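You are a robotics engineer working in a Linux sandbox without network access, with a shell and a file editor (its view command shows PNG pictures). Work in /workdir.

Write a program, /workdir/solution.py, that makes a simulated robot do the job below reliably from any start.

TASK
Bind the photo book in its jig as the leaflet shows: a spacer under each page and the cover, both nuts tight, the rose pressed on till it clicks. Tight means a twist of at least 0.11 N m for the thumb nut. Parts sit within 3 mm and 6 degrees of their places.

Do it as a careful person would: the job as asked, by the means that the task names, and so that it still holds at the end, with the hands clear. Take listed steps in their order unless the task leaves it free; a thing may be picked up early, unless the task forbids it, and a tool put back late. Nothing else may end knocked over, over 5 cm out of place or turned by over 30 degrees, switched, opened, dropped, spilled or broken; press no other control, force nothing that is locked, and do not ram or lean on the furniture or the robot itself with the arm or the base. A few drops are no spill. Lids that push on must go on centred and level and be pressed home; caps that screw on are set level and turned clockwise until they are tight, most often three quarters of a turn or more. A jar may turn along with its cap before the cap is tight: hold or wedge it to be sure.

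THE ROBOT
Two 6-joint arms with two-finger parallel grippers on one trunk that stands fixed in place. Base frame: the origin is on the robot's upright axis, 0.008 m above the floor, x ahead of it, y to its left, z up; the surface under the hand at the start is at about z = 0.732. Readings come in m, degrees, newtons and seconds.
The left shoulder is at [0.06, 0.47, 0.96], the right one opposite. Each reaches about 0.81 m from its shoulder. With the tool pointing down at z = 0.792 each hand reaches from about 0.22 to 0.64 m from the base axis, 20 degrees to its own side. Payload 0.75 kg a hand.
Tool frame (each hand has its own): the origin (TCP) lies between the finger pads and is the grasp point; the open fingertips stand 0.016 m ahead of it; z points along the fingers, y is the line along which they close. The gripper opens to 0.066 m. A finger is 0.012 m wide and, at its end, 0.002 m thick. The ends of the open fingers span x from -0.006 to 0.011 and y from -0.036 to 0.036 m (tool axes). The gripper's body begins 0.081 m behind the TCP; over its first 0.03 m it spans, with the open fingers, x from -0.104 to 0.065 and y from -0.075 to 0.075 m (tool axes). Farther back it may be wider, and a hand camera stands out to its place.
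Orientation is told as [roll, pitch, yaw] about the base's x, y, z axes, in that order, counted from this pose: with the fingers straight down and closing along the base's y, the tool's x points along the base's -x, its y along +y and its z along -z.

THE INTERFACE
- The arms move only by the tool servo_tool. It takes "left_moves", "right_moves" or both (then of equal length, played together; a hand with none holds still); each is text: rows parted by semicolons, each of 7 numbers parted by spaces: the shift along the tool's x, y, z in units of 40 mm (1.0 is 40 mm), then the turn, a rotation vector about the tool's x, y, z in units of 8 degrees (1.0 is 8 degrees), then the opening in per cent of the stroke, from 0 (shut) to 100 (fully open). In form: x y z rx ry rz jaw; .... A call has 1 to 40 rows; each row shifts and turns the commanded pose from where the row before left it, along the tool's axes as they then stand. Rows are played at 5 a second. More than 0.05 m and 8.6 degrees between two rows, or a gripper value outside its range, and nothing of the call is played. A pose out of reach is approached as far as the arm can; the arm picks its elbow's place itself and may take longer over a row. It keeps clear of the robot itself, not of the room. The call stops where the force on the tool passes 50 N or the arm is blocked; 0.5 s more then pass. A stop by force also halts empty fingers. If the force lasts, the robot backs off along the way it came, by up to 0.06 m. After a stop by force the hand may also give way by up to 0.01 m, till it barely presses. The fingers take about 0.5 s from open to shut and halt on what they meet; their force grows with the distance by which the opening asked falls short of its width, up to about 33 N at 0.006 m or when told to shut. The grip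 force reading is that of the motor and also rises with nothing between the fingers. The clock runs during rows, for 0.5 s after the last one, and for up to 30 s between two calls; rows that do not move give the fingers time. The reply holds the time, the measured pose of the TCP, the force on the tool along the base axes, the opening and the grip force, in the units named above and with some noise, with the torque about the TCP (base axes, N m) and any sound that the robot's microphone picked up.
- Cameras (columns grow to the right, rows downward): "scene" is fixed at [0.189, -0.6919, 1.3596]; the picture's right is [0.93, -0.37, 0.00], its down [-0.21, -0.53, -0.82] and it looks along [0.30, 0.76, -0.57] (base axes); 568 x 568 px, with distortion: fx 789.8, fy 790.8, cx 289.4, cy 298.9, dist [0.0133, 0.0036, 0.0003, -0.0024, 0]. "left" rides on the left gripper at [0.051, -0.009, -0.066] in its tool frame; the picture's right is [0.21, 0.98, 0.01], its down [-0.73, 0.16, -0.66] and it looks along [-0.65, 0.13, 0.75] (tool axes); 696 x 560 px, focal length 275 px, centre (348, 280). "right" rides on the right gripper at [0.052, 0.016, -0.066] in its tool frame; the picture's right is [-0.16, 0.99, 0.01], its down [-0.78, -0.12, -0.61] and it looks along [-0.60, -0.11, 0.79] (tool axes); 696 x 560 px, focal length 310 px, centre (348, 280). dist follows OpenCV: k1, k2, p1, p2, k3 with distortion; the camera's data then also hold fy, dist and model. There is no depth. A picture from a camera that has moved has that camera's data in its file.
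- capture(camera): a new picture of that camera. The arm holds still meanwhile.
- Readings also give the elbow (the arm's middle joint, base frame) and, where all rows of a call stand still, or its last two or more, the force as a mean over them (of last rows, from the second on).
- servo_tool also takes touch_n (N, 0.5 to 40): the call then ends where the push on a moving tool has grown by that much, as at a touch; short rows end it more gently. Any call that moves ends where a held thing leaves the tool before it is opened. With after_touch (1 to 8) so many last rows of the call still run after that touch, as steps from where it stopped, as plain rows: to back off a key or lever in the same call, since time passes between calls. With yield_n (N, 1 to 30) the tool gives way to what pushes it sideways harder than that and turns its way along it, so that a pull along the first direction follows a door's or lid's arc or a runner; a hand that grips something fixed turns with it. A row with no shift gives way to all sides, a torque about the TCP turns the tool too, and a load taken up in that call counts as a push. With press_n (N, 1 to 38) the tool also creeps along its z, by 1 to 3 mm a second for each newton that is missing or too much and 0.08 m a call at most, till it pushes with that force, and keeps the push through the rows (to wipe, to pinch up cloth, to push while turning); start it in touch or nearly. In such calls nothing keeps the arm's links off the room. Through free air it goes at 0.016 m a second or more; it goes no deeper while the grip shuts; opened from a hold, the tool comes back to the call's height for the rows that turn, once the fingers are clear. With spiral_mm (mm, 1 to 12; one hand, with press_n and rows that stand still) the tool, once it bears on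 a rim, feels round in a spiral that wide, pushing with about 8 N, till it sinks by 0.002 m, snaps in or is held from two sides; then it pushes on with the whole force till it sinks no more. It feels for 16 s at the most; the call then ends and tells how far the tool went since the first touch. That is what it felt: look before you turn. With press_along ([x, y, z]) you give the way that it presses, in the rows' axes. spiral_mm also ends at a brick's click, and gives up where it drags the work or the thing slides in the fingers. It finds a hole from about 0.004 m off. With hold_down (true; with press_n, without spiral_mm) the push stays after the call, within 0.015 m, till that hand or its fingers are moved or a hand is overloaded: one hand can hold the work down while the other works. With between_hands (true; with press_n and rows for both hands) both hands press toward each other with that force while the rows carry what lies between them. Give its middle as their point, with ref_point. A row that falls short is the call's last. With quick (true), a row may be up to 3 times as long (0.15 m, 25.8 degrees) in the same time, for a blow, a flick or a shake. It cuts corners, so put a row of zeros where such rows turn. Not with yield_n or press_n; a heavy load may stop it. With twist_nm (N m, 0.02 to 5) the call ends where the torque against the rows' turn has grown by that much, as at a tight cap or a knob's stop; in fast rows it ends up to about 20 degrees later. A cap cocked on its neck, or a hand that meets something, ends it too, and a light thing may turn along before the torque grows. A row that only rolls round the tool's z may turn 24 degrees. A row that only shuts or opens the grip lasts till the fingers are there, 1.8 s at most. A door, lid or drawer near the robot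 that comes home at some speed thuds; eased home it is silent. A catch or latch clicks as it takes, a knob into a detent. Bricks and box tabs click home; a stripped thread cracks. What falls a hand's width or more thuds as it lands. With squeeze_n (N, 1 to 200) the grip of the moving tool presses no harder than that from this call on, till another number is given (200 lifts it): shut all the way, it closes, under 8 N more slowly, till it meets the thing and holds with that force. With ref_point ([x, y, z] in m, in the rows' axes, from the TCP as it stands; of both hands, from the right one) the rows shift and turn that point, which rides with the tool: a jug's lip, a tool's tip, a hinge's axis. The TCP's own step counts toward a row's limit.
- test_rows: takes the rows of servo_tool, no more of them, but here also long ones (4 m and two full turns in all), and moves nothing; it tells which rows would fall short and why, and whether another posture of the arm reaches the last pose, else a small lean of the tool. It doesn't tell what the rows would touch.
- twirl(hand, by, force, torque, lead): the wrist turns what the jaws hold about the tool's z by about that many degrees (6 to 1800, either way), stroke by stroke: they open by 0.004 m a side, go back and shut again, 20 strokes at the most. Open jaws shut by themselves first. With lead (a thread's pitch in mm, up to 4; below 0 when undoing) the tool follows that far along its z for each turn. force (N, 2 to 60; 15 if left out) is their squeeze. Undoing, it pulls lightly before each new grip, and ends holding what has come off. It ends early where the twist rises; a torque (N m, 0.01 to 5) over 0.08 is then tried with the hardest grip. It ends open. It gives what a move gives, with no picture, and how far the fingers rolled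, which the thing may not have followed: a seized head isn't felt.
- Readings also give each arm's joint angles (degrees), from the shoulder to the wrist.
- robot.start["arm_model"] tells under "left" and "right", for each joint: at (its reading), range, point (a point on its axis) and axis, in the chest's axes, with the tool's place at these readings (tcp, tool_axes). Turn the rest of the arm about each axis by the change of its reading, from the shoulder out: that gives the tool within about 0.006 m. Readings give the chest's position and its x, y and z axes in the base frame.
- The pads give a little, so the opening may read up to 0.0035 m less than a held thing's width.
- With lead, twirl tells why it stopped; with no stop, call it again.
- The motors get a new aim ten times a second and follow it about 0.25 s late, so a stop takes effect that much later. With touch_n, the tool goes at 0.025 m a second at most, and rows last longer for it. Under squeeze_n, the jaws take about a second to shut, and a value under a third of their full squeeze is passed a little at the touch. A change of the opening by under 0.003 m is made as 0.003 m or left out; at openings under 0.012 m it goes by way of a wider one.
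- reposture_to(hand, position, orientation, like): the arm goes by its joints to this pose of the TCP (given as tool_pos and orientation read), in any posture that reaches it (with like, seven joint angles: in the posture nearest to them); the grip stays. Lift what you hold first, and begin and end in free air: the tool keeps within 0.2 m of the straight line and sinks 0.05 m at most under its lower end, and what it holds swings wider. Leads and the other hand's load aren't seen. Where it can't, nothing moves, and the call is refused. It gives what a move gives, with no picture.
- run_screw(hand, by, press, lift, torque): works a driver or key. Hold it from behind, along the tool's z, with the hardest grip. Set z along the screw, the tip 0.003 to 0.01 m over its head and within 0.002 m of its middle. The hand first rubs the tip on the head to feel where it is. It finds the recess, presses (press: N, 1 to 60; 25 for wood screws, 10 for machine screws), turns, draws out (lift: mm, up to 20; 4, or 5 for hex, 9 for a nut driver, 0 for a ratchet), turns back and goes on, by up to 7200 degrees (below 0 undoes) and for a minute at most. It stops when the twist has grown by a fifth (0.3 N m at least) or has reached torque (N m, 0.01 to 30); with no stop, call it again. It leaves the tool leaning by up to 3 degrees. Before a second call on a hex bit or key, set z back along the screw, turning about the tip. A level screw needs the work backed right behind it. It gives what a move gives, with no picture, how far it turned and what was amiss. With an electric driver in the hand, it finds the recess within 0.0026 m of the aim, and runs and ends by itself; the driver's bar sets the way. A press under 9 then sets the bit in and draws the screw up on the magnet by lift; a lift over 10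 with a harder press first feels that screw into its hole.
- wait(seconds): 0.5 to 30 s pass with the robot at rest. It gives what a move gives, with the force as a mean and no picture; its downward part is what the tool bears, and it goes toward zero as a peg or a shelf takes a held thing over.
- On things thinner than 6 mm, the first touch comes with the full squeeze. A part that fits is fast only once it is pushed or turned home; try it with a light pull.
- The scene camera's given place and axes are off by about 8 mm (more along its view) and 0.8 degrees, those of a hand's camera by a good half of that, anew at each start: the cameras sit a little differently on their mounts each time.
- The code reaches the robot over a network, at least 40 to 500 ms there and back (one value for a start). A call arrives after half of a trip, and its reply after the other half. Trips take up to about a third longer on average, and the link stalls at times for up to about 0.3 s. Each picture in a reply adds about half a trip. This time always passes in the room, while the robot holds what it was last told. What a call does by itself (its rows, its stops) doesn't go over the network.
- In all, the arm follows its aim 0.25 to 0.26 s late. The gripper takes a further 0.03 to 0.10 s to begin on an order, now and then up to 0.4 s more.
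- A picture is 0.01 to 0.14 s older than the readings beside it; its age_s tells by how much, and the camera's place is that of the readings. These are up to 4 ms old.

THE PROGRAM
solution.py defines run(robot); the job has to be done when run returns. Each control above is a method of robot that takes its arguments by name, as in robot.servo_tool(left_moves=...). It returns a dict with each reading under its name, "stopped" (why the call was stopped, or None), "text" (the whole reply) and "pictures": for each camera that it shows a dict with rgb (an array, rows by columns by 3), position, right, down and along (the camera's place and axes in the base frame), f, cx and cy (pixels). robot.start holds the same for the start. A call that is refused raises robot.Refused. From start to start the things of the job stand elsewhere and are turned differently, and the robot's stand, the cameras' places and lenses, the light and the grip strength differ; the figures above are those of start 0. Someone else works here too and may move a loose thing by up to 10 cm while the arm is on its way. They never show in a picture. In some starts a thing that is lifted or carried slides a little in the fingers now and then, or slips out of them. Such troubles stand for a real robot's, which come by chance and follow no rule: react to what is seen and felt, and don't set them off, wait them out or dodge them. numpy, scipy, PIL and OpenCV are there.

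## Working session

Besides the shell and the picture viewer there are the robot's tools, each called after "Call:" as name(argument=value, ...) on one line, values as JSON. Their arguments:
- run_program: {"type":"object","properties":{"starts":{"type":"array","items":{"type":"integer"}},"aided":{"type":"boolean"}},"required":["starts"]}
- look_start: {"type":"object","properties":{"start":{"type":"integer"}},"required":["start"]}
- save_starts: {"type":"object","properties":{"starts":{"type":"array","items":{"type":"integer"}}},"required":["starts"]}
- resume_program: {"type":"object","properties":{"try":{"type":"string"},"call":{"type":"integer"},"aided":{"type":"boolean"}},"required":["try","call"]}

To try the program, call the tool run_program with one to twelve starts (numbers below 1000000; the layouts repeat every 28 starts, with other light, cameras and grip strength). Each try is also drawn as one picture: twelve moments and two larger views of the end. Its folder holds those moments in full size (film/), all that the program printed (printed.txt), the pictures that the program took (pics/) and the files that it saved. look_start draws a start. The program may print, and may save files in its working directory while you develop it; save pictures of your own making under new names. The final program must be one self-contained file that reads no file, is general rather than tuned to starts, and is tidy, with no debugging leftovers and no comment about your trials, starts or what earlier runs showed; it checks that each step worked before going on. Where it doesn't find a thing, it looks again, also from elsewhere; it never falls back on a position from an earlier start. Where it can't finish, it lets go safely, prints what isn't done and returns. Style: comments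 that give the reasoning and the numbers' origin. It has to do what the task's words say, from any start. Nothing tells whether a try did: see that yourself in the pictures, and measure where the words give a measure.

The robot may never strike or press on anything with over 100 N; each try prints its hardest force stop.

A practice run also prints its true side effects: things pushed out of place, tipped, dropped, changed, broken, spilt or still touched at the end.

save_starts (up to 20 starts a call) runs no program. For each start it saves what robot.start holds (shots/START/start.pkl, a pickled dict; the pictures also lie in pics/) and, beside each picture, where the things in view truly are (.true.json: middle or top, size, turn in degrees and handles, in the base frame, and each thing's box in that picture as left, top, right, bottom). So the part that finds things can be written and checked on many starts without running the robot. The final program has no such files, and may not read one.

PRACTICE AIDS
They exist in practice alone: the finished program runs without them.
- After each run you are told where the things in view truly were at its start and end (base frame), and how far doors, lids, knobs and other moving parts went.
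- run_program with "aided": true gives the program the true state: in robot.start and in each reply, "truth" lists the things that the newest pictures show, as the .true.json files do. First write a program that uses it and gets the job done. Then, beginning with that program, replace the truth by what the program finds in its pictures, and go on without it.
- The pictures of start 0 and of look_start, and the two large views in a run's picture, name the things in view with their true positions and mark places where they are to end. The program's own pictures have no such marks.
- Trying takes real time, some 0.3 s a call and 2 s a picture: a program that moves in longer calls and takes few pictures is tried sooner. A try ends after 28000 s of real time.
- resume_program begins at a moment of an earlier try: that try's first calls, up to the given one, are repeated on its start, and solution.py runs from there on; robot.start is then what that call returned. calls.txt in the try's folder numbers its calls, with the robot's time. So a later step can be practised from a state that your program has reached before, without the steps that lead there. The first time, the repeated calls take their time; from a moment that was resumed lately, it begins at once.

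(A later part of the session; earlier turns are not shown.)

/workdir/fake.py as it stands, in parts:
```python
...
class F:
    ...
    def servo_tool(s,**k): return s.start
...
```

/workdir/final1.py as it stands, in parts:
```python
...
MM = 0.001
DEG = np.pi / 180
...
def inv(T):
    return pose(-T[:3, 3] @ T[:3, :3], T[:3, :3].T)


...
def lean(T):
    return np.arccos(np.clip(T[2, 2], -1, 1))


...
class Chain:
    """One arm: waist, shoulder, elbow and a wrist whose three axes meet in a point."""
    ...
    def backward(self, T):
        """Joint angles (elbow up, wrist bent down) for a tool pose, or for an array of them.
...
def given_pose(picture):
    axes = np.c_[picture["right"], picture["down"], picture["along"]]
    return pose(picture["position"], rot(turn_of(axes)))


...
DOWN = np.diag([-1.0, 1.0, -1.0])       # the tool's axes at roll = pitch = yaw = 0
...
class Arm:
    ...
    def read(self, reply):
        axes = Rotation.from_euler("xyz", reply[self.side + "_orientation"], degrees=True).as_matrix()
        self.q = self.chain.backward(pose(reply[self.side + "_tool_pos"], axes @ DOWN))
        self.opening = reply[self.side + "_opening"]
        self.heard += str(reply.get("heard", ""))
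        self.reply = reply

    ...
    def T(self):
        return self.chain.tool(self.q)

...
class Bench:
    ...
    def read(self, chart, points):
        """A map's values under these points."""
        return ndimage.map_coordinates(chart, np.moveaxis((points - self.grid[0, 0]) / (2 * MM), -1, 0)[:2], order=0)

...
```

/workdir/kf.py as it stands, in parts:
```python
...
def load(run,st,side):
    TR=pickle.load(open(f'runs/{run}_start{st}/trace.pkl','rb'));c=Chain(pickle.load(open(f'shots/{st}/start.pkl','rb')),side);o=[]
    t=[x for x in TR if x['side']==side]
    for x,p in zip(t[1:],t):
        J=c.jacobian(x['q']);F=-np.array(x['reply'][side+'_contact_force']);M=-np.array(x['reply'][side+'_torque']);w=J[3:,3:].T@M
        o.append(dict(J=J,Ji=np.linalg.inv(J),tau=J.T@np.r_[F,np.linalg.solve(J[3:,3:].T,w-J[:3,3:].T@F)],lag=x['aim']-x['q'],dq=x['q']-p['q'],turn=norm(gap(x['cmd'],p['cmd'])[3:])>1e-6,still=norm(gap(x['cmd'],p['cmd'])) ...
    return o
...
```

```bash
cd /workdir && sed -n 1,200p src/i_hand.py
```

```text
# ---------------------------------------------------------------------------- handling

CARRY = 14                              # mm above the posts, or above what has been set on them
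TIGHT = 0.11                            # N m, as the task asks
TWIST_DOUBT = 0.02                      # N m: the scatter of a mean of three twist readings


class Hand:
    """What one arm does with the parts: each step is watched by its own camera."""

    def __init__(self, arm, bench):
        self.arm, self.bench = arm, bench
        self.part = self.hold = None    # what it holds, and that part's pose in the tool's frame

    def size(self, table, part=None):
        return table[(part or self.part).kind] * self.bench.mm

    def aloft(self, T):
        """T at the height where the fingertips and what they hold clear everything."""
        low = put(T, TIPS)
        if self.part:
            low = np.r_[low, put(T @ self.hold, SHAPES[self.part.kind].rows[:, :3] * self.bench.mm)]
        standing = [p for p in self.bench.bound + self.bench.loose if p is not self.part and self.bench.on_book(p)]
        top = max([self.bench.at(0, 0, POST_TOP)[2, 3]] + [p.T[2, 3] for p in standing])
        if self.part in self.bench.bound:       # the whole book only has to clear its jig
            top = self.bench.table
        return raised(T, top + CARRY * MM - low[:, 2].min())

    def rise(self):
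        here = self.arm.T
        if self.aloft(here)[2, 3] > here[2, 3] + 3 * MM:
            self.arm.glide(self.aloft(here))

    def holes(self):
        """The mouths of the held part's holes, in its own frame."""
        kind = self.part.kind
        holes = [(0, 0)] if kind in ROUND else [(HOLE_X * s, HOLE_Y * (kind != "spacer")) for s in SIDES]
        return np.array([(*hole, -THICKNESS[kind]) for hole in holes]) * self.bench.mm

    def holding(self):
        """The opening reads up to 3.5 mm less than a held part's width; a skewed grip is wider."""
        return self.part is not None and self.arm.jaw == 0 and abs(self.arm.opening - self.size(WIDTH)) < 6 * MM

    def see_hold(self):
        """Measures how the part sits in the fingers, since it may slide at any time."""
        view = self.arm.look()
        if not self.holding():
            raise Trouble("the part is not in the fingers")
        kind = self.part.kind
        fit = refit([view], kind, view.tool @ self.hold, self.bench.scale, [2, 1.5, 1.5, 1.5, 3, 1.5])
        log('    hold',gap(view.tool@self.hold,fit.T)/U,'q%.2f'%fit.quality,'op%.1f'%(self.arm.opening/MM));snap(view,'hold',[(SHAPES[kind],fit.T)],self.bench.scale) #DBG
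        if fit.quality < LEAST_QUALITY[kind] - GLARE:
            raise Trouble("the part cannot be made out in the fingers")
        self.hold, self.part.T = inv(view.tool) @ fit.T, fit.T
        view.hide(self.bench.outline(self.part))
        return view

    def see_part(self, part):
        """Measures a part from close by, and its loose neighbours as well."""
        view, bench = self.arm.look(), self.bench
        if part in bench.bound:
            bench.hide_all_above(part, view)
        for other in [part] + [p for p in bench.loose if p is not part and norm(p.T[:3, 3] - part.T[:3, 3]) < 0.05]:
            fit = refit([view], other.kind, other.T, bench.scale, [2, 2, 1, 1, 1, 1.5])
            if other is part: log('    see',other.name,gap(other.T,fit.T)/U,'z%.2f'%((fit.T[2,3]-bench.book[2,3])/bench.mm),'q%.2f'%fit.quality);snap(view,'see',[(SHAPES[part.kind],fit.T)],bench.scale) #DBG
            if fit.quality > LEAST_QUALITY[other.kind] + (-GLARE if other is part else 0.08):
                other.T, other.lost = bench.stood(other.kind, fit.T), False
            elif other is part:
                part.lost = True
                raise Trouble("the part is no longer where it was")
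        view.hide(bench.outline(part))
        return view

    def reach_down(self, T, height, within):
        """Lowers the fingers to T from exactly above it. Returns how far they stay short.

        The steps are short, so that fingers which land on something only touch it.
        """
        arm = self.arm
        arm.home_in(raised(T, height), within, TIPS)
        for above in np.linspace(height, 0, 2 + int(height / (9 * MM)))[1:-1]:
            arm.home_in(raised(T, above), 1.5 * MM, TIPS, 4, 2.5 * MM)
            if arm.T[2, 3] - T[2, 3] > above + 3 * MM:
                break
        else:
            arm.home_in(T, 2.5 * MM, TIPS, 6, 0.7 * MM)
        return arm.T[2, 3] - T[2, 3]

    def shove(self, plan):
        arm, part = self.arm, plan.part

        def along(share, height=0):
            return pose(share * plan.shift + height * UP) @ plan.tool

        arm.jaw, part.lost = plan.opening, True
        arm.travel(self.aloft(plan.tool))
        arm.glide(along(0, 20 * MM))
        if self.reach_down(plan.tool, 17 * MM, MM) > 5 * MM:
            part.snags.append(put(arm.T, TIPS.mean(0)))
            raise Trouble("the fingers did not get down to the part")
        if part.leans:
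            arm.set_jaw(0)
            arm.glide(along(1), learn=False)
            # If it was pinched by its faces it now stands on its edge, and a finger brushes it over.
            arm.set_jaw(plan.opening)
            arm.glide(along(1, 8 * MM))
            arm.glide(along(2.2, 8 * MM))
        else:
            if part.kind in BOARDS:     # its edge is only 3 mm high, so the height is checked at every step
                for share in np.linspace(0, 1, 7)[1:]:
                    arm.home_in(along(share), 3 * MM, TIPS, 3, MM)
            else:
                arm.glide(along(1), learn=False)
            arm.glide(along(0.8, 2 * MM))
        part.T = pose(plan.shift * 0.75) @ part.T
        self.rise()

    def pick(self, part, grip):
        arm, bench = self.arm, self.bench
        width = self.size(WIDTH, part)
        arm.jaw = min(width + 30 * MM, STROKE)
        arm.travel(self.aloft(part.T @ grip))
        self.see_part(part)
        spare = bench.clearance(part, part.T @ grip, part in bench.bound) * MM
        if spare < 1.5 * MM:
            raise Trouble("there is no room for the fingers")
        play = np.clip(spare / 2, 1.6 * MM, 4 * MM)      # between each pad and the part
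        arm.jaw = width + 2 * play
        depth = -put(grip, TIPS)[:, 2].min()
        arm.glide(raised(part.T @ grip, depth + 13 * MM))
        self.see_part(part)
        # The heights are good to about a millimetre, so what holds the fingers up may also be the mat.
        leeway = (3 if part.kind in ROUND else 1.5) * MM + len(part.snags) * 0.6 * MM
        if self.reach_down(part.T @ grip, depth + 3 * MM, play / 3) > leeway:
            part.snags += list(put(arm.T, [TIPS.mean(0) + [0, side * arm.opening / 2, 0] for side in SIDES]))
            raise Trouble("the fingers did not get down beside the part")
        self.part, self.hold = part, inv(arm.T) @ part.T
        self.hold[1, 3] = inv(grip)[1, 3]               # the fingers centre it
        self.taken = part.T, self.hold
        arm.set_jaw(0)
        log('    shut',state(arm)) #DBG
        if not self.holding():
            raise Trouble("the fingers did not close on the part")
        self.rise()
        if part in bench.loose:
            self.see_hold()

    def lower(self, T):
        """Lowers the held part to T in short steps, and gives up where something holds it up.

        Before that it is eased to and fro: the first spacer's end can catch on the jig's corner,
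        and so can any side of the whole book.
        """
        arm, tool, stride = self.arm, T @ inv(self.hold), 8 * MM
        easing = [T[:3, 0] * x * MM for x in (0, 0, 1.5, -1.5, 0)]
        if self.part in self.bench.bound:
            stride, easing = 3 * MM, easing + [round_about(k) * (3 + k / 3) for k in range(1, 13)]
        while easing and (left := arm.T[2, 3] - tool[2, 3]) > 0.9 * MM:
            arm.nudge(pose(easing[0] + UP * max(left - stride, 0)) @ tool, learn=False)
            if left<9*MM or len(easing)<5: log('      lower',gap(tool,arm.T)/U) #DBG
            if arm.T[2, 3] - tool[2, 3] > left - 1.5 * MM:
                easing.pop(0)

    def let_go(self):
        """Opens only a little at first: a page's frame is 7 mm from the spacer."""
        arm = self.arm
        arm.set_jaw(arm.opening + 5.5 * MM)
        self.part.T, self.part = arm.T @ self.hold, None
        self.rise()
        arm.set_jaw(STROKE)

    def put_down(self, T, measure=True):
        arm, part = self.arm, self.part
        arm.travel(self.aloft(T @ inv(self.hold)))
        if measure:
            self.see_hold()
        above = raised(T @ inv(self.hold), 10 * MM)
        arm.glide(above)
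        arm.home_in(above, (0.7 if part in self.bench.bound else 3) * MM, put(self.hold, self.holes()))
        self.lower(T)
        self.let_go()
        self.see_part(part)

    def release(self):
        """Opens fingers that carry nothing. A part that has left them has to be sought anew."""
        if self.part and not self.holding():
            self.part.T, self.part.lost, self.part = self.arm.T @ self.hold, True, None
        if self.part is None and self.arm.jaw == 0:
            self.arm.set_jaw(self.arm.opening + 6 * MM)

    def put_back(self):
        """Lets go just where the part was taken, which is in reach however it has slid."""
        if self.part:
            place, self.hold = self.taken
            self.put_down(place, measure=False)

    def see_book(self, view):
        """The book lies loose in its jig, so it is measured anew before each part goes on."""
        bench, board, free = self.bench, self.bench.board, view.free.copy()
        bench.hide_all_above(board, view)
```

```bash
cd /workdir && cat > x1.py <<'E'
import json,glob,pickle,numpy as np
from final1 import *
np.set_printoptions(suppress=True,precision=1,linewidth=200)
st=pickle.load(open(sorted(glob.glob('shots/*/start.pkl'))[0],'rb'))
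print(st['arm_model']['left']['range'])
d='runs/052_start716085/pics/'
print(open(d+'155_left.json').read())
ch=Chain(st,'left')
for f in sorted(glob.glob(d+'1*_left.json')):
    p=json.load(open(f));T=given_pose(p)@inv(ch.given_mount)
    print(f[-14:],T[:3,3]/MM,ch.backward(T)/DEG, 180-lean(T)/DEG)
E
python x1.py; python - <<'E'
import cv2,numpy as np
d='/workdir/runs/052_start716085/'
a=cv2.imread(d+'film/11_355s.png');b=cv2.imread(d+'pics/155_left.png')
print(a.shape,b.shape)
a=cv2.resize(a,(int(a.shape[1]*560/a.shape[0]),560))
cv2.imwrite('/workdir/v/f716.png',np.hstack([a,b]))
E
```

```text
[[-175.0, 175.0], [-104.0, 70.0], [0.0, 0.0], [2.0, 178.0], [-175.0, 175.0], [-105.0, 126.0], [-175.0, 175.0]]
{"position": [0.2689, 0.1444, 0.921], "right": [-0.8198, 0.571, 0.0452], "down": [0.569, 0.8029, 0.178], "along": [0.0654, 0.1716, -0.983], "f": 278.3, "cx": 348.0, "cy": 280.0, "age_s": 0.048}
/116_left.json [214.2 186.5 839.5] [-45.6  18.  117.7 -29.6  63.4 -35.5] 30.285553323110832
/118_left.json [287.3 272.6 842. ] [-20.8   7.4 134.8 -44.9  47.4 -49.7] 31.26288242101876
/121_left.json [321.8 185.6 839.5] [ -43.     8.3  134.4  -52.2   10.7 -112.6] 31.720996769543632
/123_left.json [262.6 149.8 839.1] [-41.8  18.8 117.  -41.4  51.8 -56.9] 31.33719532700968
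/126_left.json [286.2 161.8 812.2] [-58.9  32.8  94.9  10.4  73.3  28.4] 22.90611656039323
/128_left.json [286.2 161.1 781.7] [-59.   36.5  95.2  10.6  69.2  27.8] 22.766957474142828
/133_left.json [286.  161.2 811.3] [-59.2  33.1  94.6  10.7  73.5  28.8] 23.28778596671887
/137_left.json [523.9 118.1 815.8] [ -33.8   40.5   80.7  -17.4   34.8 -144.6] 27.00059463780738
/145_left.json [525.2 117.6 812.9] [ -33.3   40.3   82.7  -22.1   31.3 -140.4] 29.649042333981754
/148_left.json [226.9 169.3 841.8] [-45.9  20.3 113.1 -29.6  64.9 -36.6] 30.29166365061792
/150_left.json [285.6 278.5 843.1] [-19.7   6.4 136.  -45.2  47.3 -48.5] 31.43526132653264
/153_left.json [316.4 206.7 840.1] [-35.8   7.4 135.7 -60.8  21.4 -85. ] 31.68210274037645
/155_left.json [273.5 153.3 837.8] [-40.3  19.7 115.8 -40.9  52.5 -56. ] 31.295123098409533
(400, 640, 3) (560, 696, 3)
```

View /workdir/v/f716.png

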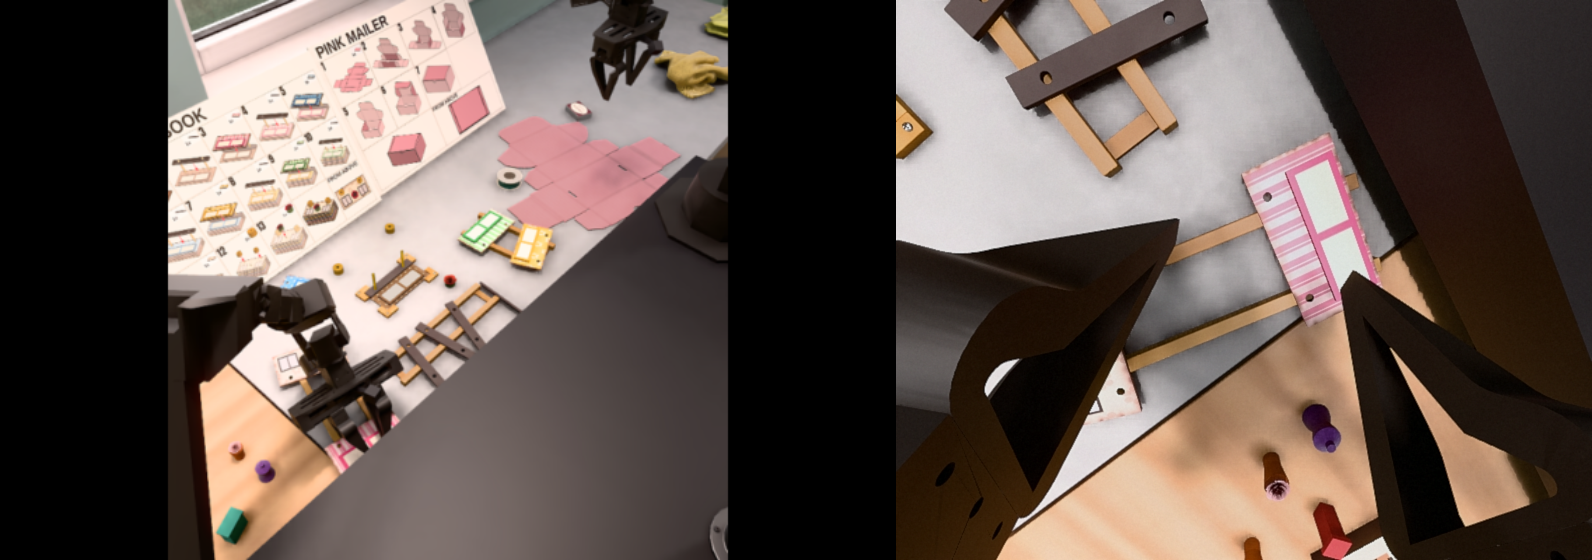

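```bash
cd /workdir && cat src/h_plan.py
```

```text
# ---------------------------------------------------------------------------- planning

TILTS = np.arange(-10, 41, 5)           # beyond these the camera sees too little, or the housing is too low
ROUND_TILTS = (*TILTS[2:-1], *range(38, 49, 2))     # nuts and the rose stand higher
NEVER = 1000                            # the cost of what cannot be done
AWKWARD = 40                            # the cost of a move that is likely to fail
TIGHTEST = 2.8                          # mm beside a finger: twice what the hand can be set to, and a little


def grip_pose(along, turn, tilt, depth):
    """The tool in a part's frame, with its fingertips' lower corner at that depth below the top."""
    R = tool_axes(turn, tilt)
    corners = TIPS @ R.T
    share = 0.5 - 0.42 * np.clip(tilt / (20 * DEG), -1, 1)      # a leaning pad touches near one corner
    touch = corners[0] + share * (corners[1] - corners[0])
    return pose([along - touch[0], -touch[1], -depth - corners[:, 2].min()], R)


def grips(kind, scale):
    """The ways to hold a part, as tool poses in its frame, and what each costs.

    The first index runs over the turns under which the part looks the same. Best is a deep
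    grip, near the middle, square to the part, and on a flat part tilted so that the camera is
    straight above it. Shallow, skewed and rolled grips each gain about two centimetres of reach.
    """
    mm = MM * scale
    if kind in ROUND:
        ways = [(grip_pose(0, 0, tilt * DEG, (THICKNESS[kind] - short) * mm), (tilt / 15) ** 2 + short - 2)
                for short in (2, 7) for tilt in ROUND_TILTS]
    else:
        styles = list(product(range(-50, 51, 10), TILTS, [0], [0]))
        if kind in BOARDS:
            styles += [style for style in product((10, 40), (25, 35), (-12, 0, 12), (-7, 0, 7)) if any(style[2:])]
        turns, depth = ([0], 3.2 * MM) if kind == "spacer" else ([0, np.pi], 2.8 * MM)
        ways = [(pose(R=rx(roll * DEG)) @ grip_pose(back * np.cos(turn) * mm, turn + skew * DEG, tilt * DEG,
                                                    depth + abs(roll * DEG) * WIDTH[kind] * mm / 2),
                 ((tilt - 20) / 13) ** 2 + ((back - 6) / 32) ** 4 + abs(skew) + abs(roll) * 1.5)
                for turn in turns for back, tilt, skew, roll in styles]
    twins = np.linspace(0, 2 * np.pi, 48 if kind in ROUND else 2 if kind == "spacer" else 1, endpoint=False)
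    return np.array([pose(R=rz(a)) @ [G for G, _ in ways] for a in twins]), np.array([cost for _, cost in ways])


def finger_points(opening):
    """Points on both fingers, which widen from the tip up (slopes traced from pictures)."""
    return np.array([[x, side * (opening / MM / 2 + out * (2.6 + 0.44 * h)), 16.2 - h]
                     for h in (0, 2, 4, 7, 11, 16, 23, 31, 40, 50, 60)
                     for x in np.linspace(-1.7 - 0.38 * h, 8.1 + 0.2 * h, 4)
                     for out in (0, 1) for side in SIDES]) * MM


def reach_cost(arm, tools, fine=False):
    """For an array of tool poses: each, and the pose at carrying height above it, has to be in reach.

    A stretched arm is less exact, which counts all the more in fine work.
    """
    like = arm.chain.backward(pose([0.45, 0.1 * arm.sign, TABLE_GUESS], DOWN))
    q, above = (arm.chain.reading(raised(tools, h), like) for h in (0, 0.06))
    spare = np.minimum(room(q), room(above)) / DEG
    cramped = np.maximum(25 - arm.from_walls(tools) / MM, 0)
    stretched = np.maximum(STEADY_ELBOW - q[..., 2], 0) / ((3.5 if fine else 7) * DEG)
    cost = np.maximum(7 - spare, 0) ** 2 / 8 + cramped ** 2 / 16 + stretched ** 2
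    return np.where((spare < 0) | (cramped > 30), NEVER, cost)


def room_cost(spare):
    return np.where(spare < TIGHTEST, NEVER, np.maximum(7 - spare, 0) ** 3 / 4)


class Bench:
    """What lies where, as far as it is known."""

    COUNTS = {"page": 4, "cover": 1, "spacer": 5, "nut": 2, "rose": 1}

    def __init__(self, views, marks):
        middle = marks[(abs(marks[:, 2] - TABLE_GUESS - 0.013) < 0.03) & (abs(marks[:, 1]) < 0.3)]
        boards = find(views, "page", 0.97, np.median(middle[:, 2]), 5, lambda T: 0, scale_doubt=0.03)
        # The back board looks like a page, but for the posts that stand on it.
        posts = [Fit(nearest(views, b.T), Shape([], POSTS), b.T, b.scale, [1e-4] * 7, (1,)).quality for b in boards]
        if max(posts, default=0) < 0.65:
            raise Trouble("the back board with its posts was not found")
        self.book = self.seat = levelled(boards[np.argmax(posts)].T)
        self.scale = np.median([b.scale for b in boards])
        self.mm = MM * self.scale
        self.table = self.book[2, 3] - 3 * self.mm
        self.bound, self.loose = [Part("back", self.book)], []
        self.grid = level_grid(*BENCH, 2 * MM, self.table)
        self.spare = self.map_mat(views)
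        for kind in self.COUNTS:
            self.update(views, kind)
        self.from_rails = self.map_rails(views)
        self.rests = [Part(p.name, levelled(p.T)) for p in self.loose if p.kind not in ROUND and self.on_rails(p)]

    def at(self, x, y, z):
        """A pose in the book, from nominal mm."""
        return self.book @ pose(np.array([x, y, z]) * self.mm)

    def outline(self, part):
        return put(part.T, SHAPES[part.kind].rows[:, :3] * self.mm)

    @property
    def board(self):
        """The book's topmost board."""
        return [p for p in self.bound if p.kind in BOARDS][-1]

    @property
    def bare_posts(self):
        return SIDES[sum(p.kind == "nut" for p in self.bound):]

    def hide_all_above(self, part, view):
        for other in self.bound[self.bound.index(part) + 1:]:
            view.hide(self.outline(other))

    def place(self, kind):
        """Where the next part of a kind comes to rest when it is set on."""
        top = THICKNESS[kind] + ROUND.get(kind, 0)
        if kind == "rose":
            return levelled(self.board.T) @ pose(np.array([0, PEG_Y, top]) * self.mm)
        if kind == "nut":
            return self.at(HOLE_X * self.bare_posts[0], HOLE_Y, self.height + top)
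        return self.at(0, HOLE_Y * (kind == "spacer"), self.height + top)

    def in_place(self, part):
        """On both posts a part is within the task's 3 mm and 6 degrees, though a stretched arm may measure more.

        One that has missed a post lies higher, or is off by at least 10 mm or 8 degrees.
        """
        off = gap(self.place(part.kind), part.T)
        if part.kind in ROUND:          # on the tip will do, since it is pressed down afterwards
            return not part.lost and norm(off[:2]) < 3 * MM and abs(off[2]) < 4.5 * MM
        turned, tipped = wrap(heading(part.T) - heading(self.book)), lean(part.T)
        if part.kind == "spacer":       # it fits either way round, and is too narrow to show a roll
            turned, tipped = np.sin(turned), part.T[2, 0]
        return not part.lost and norm(off[:2]) < 6 * MM and abs(off[2]) < 3 * MM and np.hypot(turned, tipped) < 6 * DEG

    def on_rails(self, part):
        return part.T[2, 3] > self.table + RAIL_TOP * MM and lean(part.T) < 3 * DEG

    def on_book(self, part):
        return np.all(abs((inv(self.book) @ part.T)[:2, 3]) < [0.06, 0.035])

    def bind(self, part):
        """Counts a part as one of the book's. The stack tells a flat one's height better than a picture does."""
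        part.seat = raised(inv(self.book) @ self.place(part.kind), -ROUND.get(part.kind, 0) * self.mm)
        if part.kind in BOARDS:         # it hides the book, and is the latest sign of where that lies
            self.shift_book(pose([*part.T[:2, 3], self.book[2, 3]], rz(heading(part.T))))
        if part.kind not in ROUND:
            part.T = pose([*part.T[:2, 3], self.place(part.kind)[2, 3]], rz(heading(part.T)))
        self.loose.remove(part)
        self.bound.append(part)

    def proud(self, part):
        """How far a nut or the rose stands above its seat on the cover."""
        return (part.T - self.book @ part.seat)[2, 3]

    def shift_book(self, T):
        for part in self.bound:
            part.T = T @ inv(self.book) @ part.T
        self.book = T

    def book_seated(self):
        """The book has about 1.5 mm of play in the jig; on one of its corners it leans by 3 degrees or more."""
        off = gap(self.seat, self.book)
        return norm(off[:2]) < 7 * MM and off[2] < 3.5 * MM and lean(self.book) < 2 * DEG and abs(off[5]) < 5 * DEG

    def with_stack(self, names):
        """A copy of the bench as it will be once these parts are on the book."""
        future = deepcopy(self)
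        future.loose = [p for p in self.loose if p.kind in ROUND]
        for name in names:
            future.bound.append(Part(name, future.place(kind_of(name))))
        return future

    def update(self, views, kind, height=12 * MM, guesses=()):
        """Notes the loose parts of a kind that the pictures show at about that height above the mat."""
        def doubt(T):
            """Other jobs' things lie off the mat; and but on the book, a part rests on the mat or a rail."""
            underside = put(T, (SHAPES[kind].rows[:, :3] * [1, 1, 0] - UP * THICKNESS[kind]) * self.mm)
            foot = (underside[:, 2].min() - self.table) / MM
            highest = 50 if norm(gap(self.book, T)[:2]) < 0.07 else 4 if lean(T) > 17 * DEG else 15
            ring = T[:3, 3] + [far * rz(a)[0] for a in range(12) for far in (0.03, 0.06)]
            off_mat = np.mean(self.read(self.spare, ring) > 0) < 0.1
            return 0.3 * (not -6 < foot < highest) + 0.15 * (off_mat and kind in ROUND)

        alike = [p for p in self.bound if p.kind == kind or (p.kind, kind) == ("back", "page")]
        left = self.COUNTS[kind] - sum(p.kind == kind for p in alike)
        fits = find(views, kind, self.scale, self.table + height, left,
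                    lambda T: 1 if any(overlap(kind, p.T, T) for p in alike) else doubt(T), guesses)
        for fit in fits[::-1]:
            unique = self.COUNTS.get(fit.name, 1) == 1
            known = [p for p in self.loose if p.name == fit.name and (unique or overlap(kind, p.T, fit.T))]
            part = known[0] if known else Part(fit.name, fit.T)
            part.T, part.lost = self.stood(kind, fit.T), False
            self.loose = [p for p in self.loose if p not in known] + [part]

    def stood(self, kind, T):
        """A strip shows its roll poorly, and a round part its lean and height: what is nearly level is so."""
        top = self.table + THICKNESS[kind] * self.mm
        if kind == "spacer" and abs(T[2, 1]) < 7 * DEG:
            return T @ pose(R=rx(-T[2, 1]))
        if kind not in ROUND:
            return T
        return pose([T[0, 3], T[1, 3], top if abs(T[2, 3] - top) < 4 * MM else T[2, 3]])

    def map_mat(self, views):
        """How far each spot of the mat is from anything. The mat is the plain area round the jig."""
        edges, seen = zip(*(level_edges(view, self.grid) for view in views))
        seen = np.sum(seen, 0)
        plain = (np.sum(np.abs(edges) > 0.45, 0) < 0.45 * seen) & (seen > 2)
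        areas, _ = ndimage.label(ndimage.binary_opening(plain, iterations=3))
        round_jig = areas[(norm(self.grid - self.book[:3, 3]) < 0.14) & (areas > 0)]
        return ndimage.distance_transform_edt(np.isin(areas, round_jig)) * 2 * MM

    def map_rails(self, views):
        """How far each spot is from the rests, whose wood is much redder than the mat."""
        wood = count = 0
        for view in views:
            pixels = view.pixels(self.grid + UP * RAIL_TOP * MM)
            seen = view.sees(pixels) & (norm(view.T[:3, 3] - self.grid) < 2 * (view.T[2, 3] - self.table))
            warmth, mat = np.log(sample(view.rgb, pixels) + 8.0) @ [1, 0, -1], seen & (self.spare > 8 * MM)
            if mat.any():
                wood, count = wood + (seen & (warmth > np.median(warmth[mat]) + 0.25)), count + seen
        wood = (wood > 0.6 * count) & (self.distances(JIG, self.book) > 6)
        for part in self.loose + self.bound:
            wood &= self.distances(SHAPES[part.kind], part.T) > (8 if part.kind in ROUND else 3)
        # The gaps where spacers hide the rails are closed.
        wood = ndimage.distance_transform_edt(ndimage.distance_transform_edt(~wood) < 12) >= 12
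        return ndimage.distance_transform_edt(~wood) * 2 * MM - MM

    def distances(self, shape, T):
        """How far (mm) each spot of the mat is from a shape."""
        return shape.distance(put(inv(levelled(T)), self.grid) / self.mm)

    def read(self, chart, points):
        """A map's values under these points."""
        return ndimage.map_coordinates(chart, np.moveaxis((points - self.grid[0, 0]) / (2 * MM), -1, 0)[:2], order=0)

    def spots(self, part):
        """Poses in which a part can be put down, and what each costs.

        That is on bare mat, or for a board on the rails where another part lay. It is surest
        there if it lies just as a board did.
        """
        half = np.array([LENGTH[part.kind], WIDTH[part.kind]]) * self.mm / 2
        outline = np.array(list(product(np.linspace(-1, 1, 13) * half[0], np.linspace(-1, 1, 7) * half[1], [0])))
        top = UP * THICKNESS[part.kind] * self.mm
        places = self.grid[::5, ::5][self.spare[::5, ::5] > max(half[1], 22 * MM)] + top
        free = self.spare > 4 * MM
        others = [p for p in self.loose if p is not part]
        for other in others:
            free &= self.distances(SHAPES[other.kind], other.T) > (22 if part.kind in ROUND else 10)
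        found = []
        for turn in [0] if part.kind in ROUND else np.arange(0, 180 if part.kind == "spacer" else 360, 15) * DEG:
            found += [pose(p, rz(turn)) for p in places[self.read(free, places[:, None] + outline @ rz(turn).T).all(1)]]
        found = [found[i] for i in np.random.default_rng(0).permutation(len(found))[:500]]
        costs = [0] * len(found)
        for rest, turn in product(self.rests if part.kind in BOARDS else [], (0, 180, -22, 22, 158, 202)):
            T = rest.T @ pose(UP * (THICKNESS[part.kind] - THICKNESS[rest.kind]) * self.mm, rz(turn * DEG))
            if all(SHAPES[p.kind].distance(put(inv(p.T) @ T, outline) / self.mm * [1, 1, 0]).min() > 7
                   for p in others + self.bound):
                found.append(T)
                costs.append(6 * (turn % 180 > 0) + 6 * (rest.kind == "spacer"))
        return np.reshape(found, (-1, 4, 4)), np.array(costs)

    def clearance(self, part, tools, at_book=False, opening=None):
        """For an array of tool poses: the room (mm) between other things and a hand that is shut on the part."""
        things = [(SHAPES[p.kind], p.T) for p in self.loose + ([] if at_book else self.bound) if p is not part]
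        things.append((JIG, self.seat))
        fingers = finger_points(WIDTH[part.kind] * self.mm if opening is None else opening)
        fingers = fingers @ tools[..., :3, :3].swapaxes(-1, -2) + tools[..., None, :3, 3]
        least = np.full(fingers.shape[:-1], 20.0)
        for shape, T in things:
            outline = put(T, shape.rows[:, :3] * self.mm)
            near = np.all((fingers > outline.min(0) - [0.02, 0.02, 1]) & (fingers < outline.max(0) + 0.02), -1)
            least[near] = np.minimum(least[near], shape.distance(put(inv(T), fingers[near]) / self.mm) * self.scale)
        # Rails, and whatever held the fingers up before, are not known well enough to forbid a grip.
        height = (fingers[..., 2] - self.table) / MM
        beside_rails = (height < RAIL_TOP + 2) & (height.min(-1, keepdims=True) < RAIL_TOP - 2)
        vague = [np.where(beside_rails, self.read(self.from_rails, fingers), 1)]
        vague += [norm(fingers - s) / 2 for s in part.snags]
        least = np.minimum(least, np.maximum(np.min(vague, 0) / MM, TIGHTEST)) * (height > -4.5)
        # Where the mat is not bare, the body has to pass over the book, the rests (17 mm high
        # with their boards) and, farther out, the things of other jobs (up to 35 mm).
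        standing = self.bound[:1] + self.bound[-3:] + [p for p in self.loose if p.kind in ROUND]
        tops = np.vstack([self.outline(p)[::3] for p in standing])
        tops = (tops - tools[..., None, :3, 3]) @ tools[..., :3, :3]
        faces = np.unique(ConvexHull(BODY).equations.round(5), axis=0)
        over_book = (tops @ faces[:, :3].T + faces[:, 3]).max(-1).min(-1) / MM - 2
        body = BODY @ tools[..., :3, :3].swapaxes(-1, -2) + tools[..., None, :3, 3]
        bare, by_jig = self.read(self.spare, body) > 20 * MM, norm(body[..., :2] - self.book[:2, 3]) < 0.28
        over_rest = (body[..., 2] - self.table) / MM - np.select([bare, by_jig], [1, 17], 35)
        return np.min([least.min(-1), over_book, over_rest.min(-1)], 0)

    @property
    def height(self):
        """Of the stack on the back board, in nominal mm."""
        return sum(THICKNESS[p.kind] for p in self.bound[1:] if p.kind not in ROUND)


class Move:
    """The cheapest next move toward a goal: an arm, a grip, and where the part is to go.

    Often no single grip is in reach both at the part and at the book, as for a page that lies
    the wrong way round at the far side. Then the part is put down on the way, once or twice,
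    and stop is True. Costs are tables over arms and grips.
    """

    STOP = 12           # what putting a part down is worth, against awkward grips

    def __init__(self, bench, arms, part, goal, dice, must_stop=False):
        G, own = grips(part.kind, bench.scale)
        whole_book = part in bench.bound
        if whole_book:                  # it is taken squarely, and down to its back board
            G, own = raised(G[:, own < 10], 0.4 * MM - bench.height * bench.mm), own[own < 10]

        def costs(T, at_goal=False):
            table = np.array([reach_cost(arm, T @ G, at_goal) for arm in arms])
            usable = table.min(0) < NEVER
            table[:, usable] += room_cost(bench.clearance(part, T @ G[usable], at_goal or whole_book))
            return table

        # A spacer's holes let it slant by 12 degrees on the posts. 7 toward the robot gain 2 cm of reach.
        rolls, mouths = (0, 4, 7) if part.kind == "spacer" else (0,), pose(-UP * THICKNESS[part.kind] * bench.mm)
        slants = [mouths @ pose(R=rx(np.sign(goal[0, 1]) * roll * DEG)) @ inv(mouths) for roll in rolls]
        by_slant = np.array([costs(goal @ slant, True) + roll for slant, roll in zip(slants, rolls)])
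        taking, leaving = costs(part.T) + NEVER * part.leans, by_slant.min(0)
        first = taking.min(1) + own + dice.random((len(arms), len(own))) * 2 * part.mishaps     # vary what failed
        last = leaving.min(1) + own
        self.least = last.min()         # the cost that remains however well the part lies
        total, self.to, self.stop = first + last + NEVER * must_stop, goal, False
        may_pay = first.min() + self.STOP + 2 * last.min() < min(total.min(), NEVER)
        spots, tolls = bench.spots(part) if may_pay and not whole_book else ([], [])
        if len(spots):
            tolls = tolls + [NEVER * (must_stop and overlap(part.kind, part.T, T)) for T in spots]
            there = np.stack([reach_cost(arm, spots[:, None, None] @ G[::1 + len(G) // 12]).min(1) for arm in arms], 1)
            there += own + tolls[:, None, None] / 2
            onward = self.STOP + (there + last).min((1, 2))
            last = np.minimum(last, (there + onward[:, None, None]).min(0))
            ranked = np.argsort((first + there).min((1, 2)) + (there + last).min((1, 2)))
            for k in ranked[np.arange(12) ** 2 % len(spots)]:
                exact = costs(spots[k])
                via = first + exact.min(1) + own + self.STOP + tolls[k] + (exact.min(1) + own + last).min()
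                if via.min() < total.min():
                    total, self.to, self.stop, leaving = via, spots[k], True, exact
        a, g = np.unravel_index(total.argmin(), total.shape)
        self.part, self.arm, self.cost = part, arms[a], total[a, g]
        self.grip = G[taking[a, :, g].argmin(), g]
        # Of the turns under which the part looks the same, the one that suits the arm there.
        turn = leaving[a, :, g].argmin()
        self.twin, self.slant = G[turn, g] @ inv(self.grip), slants[by_slant[:, a, turn, g].argmin()]
        self.tool = goal @ self.slant @ G[turn, g]


class Shove:
    """How a spacer that no grip fits is freed: an arm, the hand's first pose, and its shift.

    One that leans on a rail is pinched by an end and drawn off it. One that lies against a
    neighbour is pushed lengthwise with the fingertips, until its end stands out by two fingers' width.
    """

    def __init__(self, bench, arms, part):
        self.part, self.opening, self.in_way = part, (24 if part.leans else 3) * MM, []
        level = levelled(part.T @ pose(-UP * THICKNESS["spacer"] / 2 * bench.mm))
        level[2, 3] = bench.table
        ways = []
        for end, turn, tilt in product(SIDES, (0, np.pi), TILTS[:7] * DEG):
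            if part.leans:
                tool = level @ grip_pose(end * 44 * bench.mm, turn, tilt, -2 * MM)
                shift, later = level[:3, 1] * -np.sign(part.T[2, 1]) * 14 * MM, 0
            else:
                top = put(part.T, [end * 55 * bench.mm, 0, 0])[2] - bench.table
                tool = level @ grip_pose(end * (55 * bench.mm + 13 * MM), turn, tilt, -max(top - 8 * MM, MM))
                shift = level[:3, 0] * -end * 32 * MM
                ends = np.array([grip_pose(x * bench.mm, 0, 0, 3 * MM) for x in (-46, 46)])
                later = room_cost(bench.clearance(part, pose(shift * 0.75) @ part.T @ ends)).min()
            tools = np.array([pose(share * shift) @ tool for share in (0, 0.5, 1)])
            beside = room_cost(bench.clearance(part, tools, opening=self.opening).min() + 2)
            cost = later + beside + (tilt / (10 * DEG)) ** 2
            ways += [(cost + reach_cost(arm, tools).max(), arm, tool, shift) for arm in arms]
        self.cost, self.arm, self.tool, self.shift = min(ways, key=lambda w: w[0])
        self.cost += 2 * Move.STOP * (1 + part.shoves)


class Push:
    """How a board that no grip fits is pushed by an edge to where one does: as for a Shove.

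    On a rest it can only go toward where the other boards lay, or it would run off the rails;
    elsewhere only over bare mat. Loose parts that are in its way have to be set aside first.
    """

    BEHIND = 9 * MM                     # from the edge: the leaning fingertips then clear it by 2 to 5 mm

    def __init__(self, bench, arms, part):
        self.part, self.opening, ways = part, 20 * MM, [[NEVER] * 5]
        (G,), own = grips(part.kind, bench.scale)
        for quarter, far in product(range(4), np.array([12, 22, 34]) * MM):
            facing = part.T @ pose(R=rz(quarter * 90 * DEG))
            along, across = np.roll([LENGTH[part.kind], WIDTH[part.kind]], quarter) / 2 * bench.mm
            way = levelled(facing)[:3, 0]
            if bench.on_rails(part):
                ahead = pose(3 * along * way) @ part.T
                free = quarter % 2 and any(overlap(part.kind, p.T, ahead) for p in bench.rests if p.kind in BOARDS)
            else:
                front = put(facing, [[along + far, y, 0] for y in np.linspace(-across, across, 20)])
                free = bench.read(bench.spare, front).all()
            if not free:
                continue
            outline = bench.outline(part) + far * way
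            in_way = [p for p in bench.loose if (p.T - part.T)[:3, 3] @ way > along
                      and SHAPES[p.kind].distance(put(inv(p.T), outline) / bench.mm).min() < 8]
            there = pose(far * way) @ part.T @ G
            later = np.min([reach_cost(arm, there) for arm in arms], 0) + own
            later += Move.STOP * len(in_way) or room_cost(bench.clearance(part, there))
            tools = levelled(facing @ pose([-along, 0, 0])) @ [grip_pose(-self.BEHIND, turn, tilt, 2.3 * MM)
                                                               for turn in (0, np.pi) for tilt in TILTS * DEG]
            beside = room_cost(bench.clearance(part, tools, opening=self.opening)) + np.tile(TILTS / 12, 2) ** 2
            for arm in arms:
                cost = reach_cost(arm, np.array([tools, pose(far * way) @ tools])).max(0) + beside
                ways.append((cost.min() + later.min(), arm, tools[cost.argmin()], (far + 4 * MM) * way, in_way))
        self.cost, self.arm, self.tool, self.shift, self.in_way = min(ways, key=lambda w: w[0])
        self.cost += 2 * Move.STOP * (1 + part.shoves)


class Stroke:
    """How a nut on its post is turned: an arm, a grip, and the headings that a stroke runs between.

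    An upright hand only rolls. For a far post it has to lean, and swings round the post as far
    as the arm reaches. It leans camera down, so that the wrist is in the middle of its range.
    The pads drive the nut best on its eight flats, so a stroke should be longer than 45 degrees.
    """

    def __init__(self, bench, arms, nut):
        headings, ways = np.arange(0, 720, 2.5) * DEG, []
        for tilt in ROUND_TILTS:
            grip = grip_pose(-TIPS[:, 0].mean() * (tilt == 0), 0, -tilt * DEG, 9 * bench.mm)
            tools = np.array([pose(nut.T[:3, 3], rz(h)) for h in headings]) @ grip
            clear = bench.clearance(nut, tools) > 1.5
            for arm in arms:
                q = np.array([arm.chain.reading(T) for T in tools])
                steady = (room(q) > 2 * DEG) & (q[:, 2] > STEADY_ELBOW - 9 * DEG)
                for run in ndimage.find_objects(ndimage.label(clear & steady & (arm.from_walls(tools) > 15 * MM))[0]):
                    last, first = headings[run][[0, -1]]
                    span = (first - last) / DEG
                    ways.append((300 / (span + 1) + 5 * (span < 51) + (tilt / 15) ** 2, arm, grip, first, last))
        cost, self.arm, self.grip, self.first, self.last = min(ways, key=lambda w: w[0], default=[NEVER] * 5)
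        if cost > 30:
            raise Trouble("no arm reaches far enough to turn the nut")
```

```bash
cd /workdir && cat > x2.py <<'E'

def run(robot):
    np.set_printoptions(suppress=True,precision=1,linewidth=200)
    print(robot.start['text'][:1500]); print(list(robot.start))
    R=Rotation.from_euler('xyz',robot.start['left_orientation'],degrees=True).as_matrix()@DOWN
    def row(d): return ' '.join('%.4f'%n for n in np.array(d)@R/40)+' 0 0 0 100'
    for d in ([0,0,0],[0,0,1],[0,0,5],[0,0,20],[0,0,40],[1,0,0],[5,0,0],[20,0,0],[20,0,20],[-5,0,0],[0,0,-5]):
        print(d,robot.test_rows(left_moves=row(d))['text'][:300])
    r=robot.servo_tool(left_moves=';'.join(row([0,0,z]) for z in (1,3,5,7,7,5,3,1)))
    print(r['text'][:900])
E
cat final1.py x2.py > solution.py
```

```text
(no output)
```

Call:
resume_program(try="052_start716085", call=129)

```text
start 716085: the program ran to its end; ended at 337 s after 12 calls; force stops 0; side effects: none; picture: runs/053_start716085/film.png
truly, at the start (base frame, m): spacer strip middle [0.264, 0.041, 0.752], turned -9.0 degrees; book page middle [0.222, 0.186, 0.752], turned -99.0 degrees; spacer strip middle [0.265, -0.011, 0.752], turned 9.0 degrees; book page middle [0.3, 0.174, 0.752], turned 84.0 degrees; spacer strip middle [0.262, -0.057, 0.752], turned -16.0 degrees; book page middle [0.297, -0.274, 0.753], turned 115.0 degrees; spacer strip middle [0.252, -0.093, 0.75], turned 0.0 degrees; book page middle [0.384, -0.248, 0.753], turned 95.0 degrees; spacer strip middle [0.253, -0.144, 0.747], turned -1.0 degrees; book cover middle [0.389, 0.158, 0.753], turned 67.0 degrees; thumb nut middle [0.513, 0.004, 0.745], turned -11.0 degrees; thumb nut middle [0.524, -0.131, 0.745], turned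 80.0 degrees; rose button middle [0.348, -0.111, 0.747], turned -11.0 degrees; board rest middle [0.303, 0.173, 0.744], turned -103.0 degrees; board rest middle [0.283, -0.027, 0.744], turned 1.0 degrees; dress form middle [0.291, 0.308, 0.755], turned -72.0 degrees
truly, at the end (base frame, m): spacer strip middle [0.264, 0.041, 0.752], turned -10.0 degrees; book page middle [0.222, 0.186, 0.752], turned -99.0 degrees; spacer strip middle [0.265, -0.011, 0.752], turned 9.0 degrees; book page middle [0.52, 0.104, 0.742], turned -60.0 degrees; spacer strip middle [0.262, -0.057, 0.752], turned -16.0 degrees; book page middle [0.297, -0.274, 0.753], turned 115.0 degrees; spacer strip middle [0.433, -0.046, 0.744], turned -86.0 degrees; book page middle [0.384, -0.248, 0.753], turned 95.0 degrees; spacer strip middle [0.253, -0.144, 0.747], turned -1.0 degrees; book cover middle [0.389, 0.158, 0.753], turned 67.0 degrees; thumb nut middle [0.513, 0.004, 0.745], turned -11.0 degrees; thumb nut middle [0.524, -0.131, 0.745], turned 80.0 degrees; rose button middle [0.348, -0.111, 0.747], turned -11.0 degrees; board rest middle [0.303, 0.173, 0.744], turned -103.0 degrees; dress form middle [0.291, 0.308, 0.755], turned -72.0 degrees; rose pot middle [0.34, 0.318, 0.754], turned -83.0 degrees
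truly, parts that move: pink mailer left inner wall turns from 90 (shut) to 0 (open) degrees: -0 at the start, -0 to -0 on the way, -0 at the end; pink mailer left front ear turns from 90 (shut) to 0 (open) degrees: -0 at the start, -0 to -0 on the way, -0 at the end; pink mailer left outer wall turns from 90 (shut) to 0 (open) degrees: -0 at the start, -0 to -0 on the way, -0 at the end
t: 329.3
left_tool_pos: [0.1969, 0.1815, 0.7853]
left_orientation: [-5.0, 39.3, -10.8]
left_contact_force: [-5.0, 7.0, 5.2]
left_torque: [0.1, 0.32, 0.0]
left_opening: 0.0202
left_grip_force: 0.2
left_joint angles: [48.2, 33.3, 0.0, 109.5, 28.8, 70.0, 21.0]
left_elbow: [0.203, 0.31, 1.1779]
right_tool_pos: [0.2932, -0.4541, 0.9992]
right_orientation: [0.6, 0.1, -1.2]
right_contact_force: [8.5, 0.5, 1.1]
right_torque: [0.05, -0.3, 0.03]
right_opening: 0.0658
right_grip_force: 0.0
right_joint angles: [3.4, -22.5, 0.0, 124.2, 0.6, 78.3, 4.4]
right_elbow: [0.0001, -0.474, 1.2599]
left joints allow a turn about the tool's z of: [20.0, -40.0]
chest position: [0.0002, 0.0001, 0.96]
chest axes: [[1.0, 0.0, 0.0], [0.0, 1.0, 0.0], [0.0, 0.0, 1.0]]
['stopped', 'text', 't', 'left_tool_pos', 'left_orientation', 'left_contact_force', 'left_torque', 'left_opening', 'left_grip_force', 'left_joint angles', 'left_elbow', 'right_tool_pos', 'right_orientation', 'right_contact_force', 'right_torque', 'right_opening', 'right_grip_force', 'right_joint angles', 'right_elbow', "left joints allow a turn about the tool's z of", 'chest position', 'chest axes', 'pictures', 'arm_model']
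[0, 0, 0] every row is in reach
[0, 0, 1] every row is in reach
[0, 0, 5] every row is in reach
[0, 0, 20] every row is in reach
[0, 0, 40] every row is in reach
[1, 0, 0] every row is in reach
[5, 0, 0] every row is in reach
[20, 0, 0] every row is in reach
[20, 0, 20] every row is in reach
[-5, 0, 0] every row is in reach
[0, 0, -5] every row is in reach
t: 336.4
left_tool_pos: [0.1969, 0.1819, 0.81]
left_orientation: [-5.1, 39.4, -11.3]
left_contact_force: [4.6, -5.8, -7.9]
left_torque: [-0.2, -0.27, 0.19]
left_opening: 0.0661
left_grip_force: 0.0
left_joint angles: [48.2, 29.8, 0.0, 109.5, 28.1, 73.3, 22.5]
left_elbow: [0.194, 0.321, 1.1909]
right_tool_pos: [0.2932, -0.4541, 0.9992]
right_orientation: [0.6, 0.1, -1.2]
right_contact_force: [8.8, 1.0, 0.7]
right_torque: [0.01, -0.32, -0.05]
right_opening: 0.0658
right_grip_force: 0.1
right_joint angles: [3.4, -22.5, 0.0, 124.2, 0.6, 78.3, 4.4]
right_elbow: [0.0001, -0.474, 1.2599]
left joints allow a turn about the tool's z of: [0.0, -20.0]
chest position: [0.0002, 0.0001, 0.96]
chest axes: [[1.0, 0.0, 0.0], [0.0, 1.0, 0.0], [0.0, 0.0, 1.0]]
```

```bash
cd /workdir && cat > x2.py <<'E'

def run(robot):
    np.set_printoptions(suppress=True,precision=1,linewidth=200)
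    def sh(r): print(r['stopped'],[l for l in r['text'].split('\n') if not l.startswith(('right','chest','left_el','left_gr','left_tor'))])
    sh(robot.start)
    R=Rotation.from_euler('xyz',robot.start['left_orientation'],degrees=True).as_matrix()@DOWN
    def row(d,j=30): return ' '.join('%.4f'%n for n in np.array(d)@R/40)+' 0 0 0 %d'%j
    for d in ([0,0,0],[0,0,1],[0,0,5],[0,0,20],[0,0,40],[1,0,0],[5,0,0],[20,0,0],[20,0,20],[-5,0,0],[-10,0,0],[-20,0,0],[0,0,-5],[0,0,-20]):
        print(d,robot.test_rows(left_moves=row(d))['text'][:300])
    sh(robot.servo_tool(left_moves=';'.join(row([0,0,z]) for z in (1,3,5,7,7,5,3,1))))
    sh(robot.servo_tool(left_moves=';'.join(row([z,0,z/2]) for z in (10,10,10))))
E
cat final1.py x2.py > solution.py
```

```text
(no output)
```

Call:
resume_program(try="052_start716085", call=131)

```text
start 716085: the program ran to its end; ended at 342 s after 16 calls; force stops 0; side effects: none; picture: runs/054_start716085/film.png
truly, at the start (base frame, m): spacer strip middle [0.264, 0.041, 0.752], turned -9.0 degrees; book page middle [0.222, 0.186, 0.752], turned -99.0 degrees; spacer strip middle [0.265, -0.011, 0.752], turned 9.0 degrees; book page middle [0.3, 0.174, 0.752], turned 84.0 degrees; spacer strip middle [0.262, -0.057, 0.752], turned -16.0 degrees; book page middle [0.297, -0.274, 0.753], turned 115.0 degrees; spacer strip middle [0.252, -0.093, 0.75], turned 0.0 degrees; book page middle [0.384, -0.248, 0.753], turned 95.0 degrees; spacer strip middle [0.253, -0.144, 0.747], turned -1.0 degrees; book cover middle [0.389, 0.158, 0.753], turned 67.0 degrees; thumb nut middle [0.513, 0.004, 0.745], turned -11.0 degrees; thumb nut middle [0.524, -0.131, 0.745], turned 80.0 degrees; rose button middle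 [0.348, -0.111, 0.747], turned -11.0 degrees; board rest middle [0.303, 0.173, 0.744], turned -103.0 degrees; board rest middle [0.283, -0.027, 0.744], turned 1.0 degrees; dress form middle [0.291, 0.308, 0.755], turned -72.0 degrees
truly, at the end (base frame, m): spacer strip middle [0.264, 0.041, 0.752], turned -10.0 degrees; book page middle [0.222, 0.186, 0.752], turned -99.0 degrees; spacer strip middle [0.265, -0.011, 0.752], turned 9.0 degrees; book page middle [0.52, 0.104, 0.742], turned -60.0 degrees; spacer strip middle [0.262, -0.057, 0.752], turned -16.0 degrees; book page middle [0.297, -0.274, 0.753], turned 115.0 degrees; spacer strip middle [0.433, -0.046, 0.744], turned -86.0 degrees; book page middle [0.384, -0.248, 0.753], turned 95.0 degrees; spacer strip middle [0.253, -0.144, 0.747], turned -1.0 degrees; book cover middle [0.389, 0.158, 0.753], turned 67.0 degrees; thumb nut middle [0.513, 0.004, 0.745], turned -11.0 degrees; thumb nut middle [0.524, -0.131, 0.745], turned 80.0 degrees; rose button middle [0.348, -0.111, 0.747], turned -11.0 degrees; board rest middle [0.303, 0.173, 0.744], turned -103.0 degrees; dress form middle [0.291, 0.308, 0.755], turned -72.0 degrees; rose pot middle [0.34, 0.318, 0.754], turned -83.0 degrees
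None ['t: 331.5', 'left_tool_pos: [0.1977, 0.1805, 0.7839]', 'left_orientation: [-5.5, 38.8, -11.3]', 'left_contact_force: [4.3, -2.9, 2.8]', 'left_opening: 0.0202', 'left_joint angles: [48.2, 33.3, 0.0, 109.5, 28.8, 69.4, 20.7]', "left hand out of reach, approached as far as the arm can: row 1 (row 1: the arm would meet the robot's body; short by 0.004 m and 1.0 degrees)", "left joints allow a turn about the tool's z of: [0.0, -20.0]"]
[0, 0, 0] every row is in reach
[0, 0, 1] every row is in reach
[0, 0, 5] every row is in reach
[0, 0, 20] every row is in reach
[0, 0, 40] every row is in reach
[1, 0, 0] every row is in reach
[5, 0, 0] every row is in reach
[20, 0, 0] every row is in reach
[20, 0, 20] every row is in reach
[-5, 0, 0] left hand would fall short: row 1 (row 1: the arm would meet the robot's body; short by 0.005 m and 0.0 degrees; no clear posture reaches the last pose from here; it does with the tool turned by [-19.0, -17.0, 15.0] degrees about the base axes)
[-10, 0, 0] left hand would fall short: row 1 (row 1: the arm would meet the robot's body; short by 0.01 m and 0.0 degrees; no clear posture reaches the last pose from here)
[-20, 0, 0] left hand would fall short: row 1 (row 1: the arm would meet the robot's body; short by 0.02 m and 0.0 degrees; no clear posture reaches the last pose from here)
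[0, 0, -5] every row is in reach
[0, 0, -20] every row is in reach
None ['t: 339.9', 'left_tool_pos: [0.1951, 0.1829, 0.8086]', 'left_orientation: [-5.2, 39.8, -11.6]', 'left_contact_force: [3.9, -5.1, -7.9]', 'left_opening: 0.0202', 'left_joint angles: [48.2, 30.0, 0.0, 109.7, 28.2, 73.4, 22.1]', "left joints allow a turn about the tool's z of: [0.0, -20.0]"]
None ['t: 341.4', 'left_tool_pos: [0.2226, 0.1825, 0.8258]', 'left_orientation: [-5.5, 39.6, -11.9]', 'left_contact_force: [-6.7, 4.7, -0.5]', 'left_opening: 0.0202', 'left_joint angles: [45.4, 29.9, 0.0, 104.9, 26.1, 78.4, 22.4]', "left joints allow a turn about the tool's z of: [190.0, -150.0]"]
```

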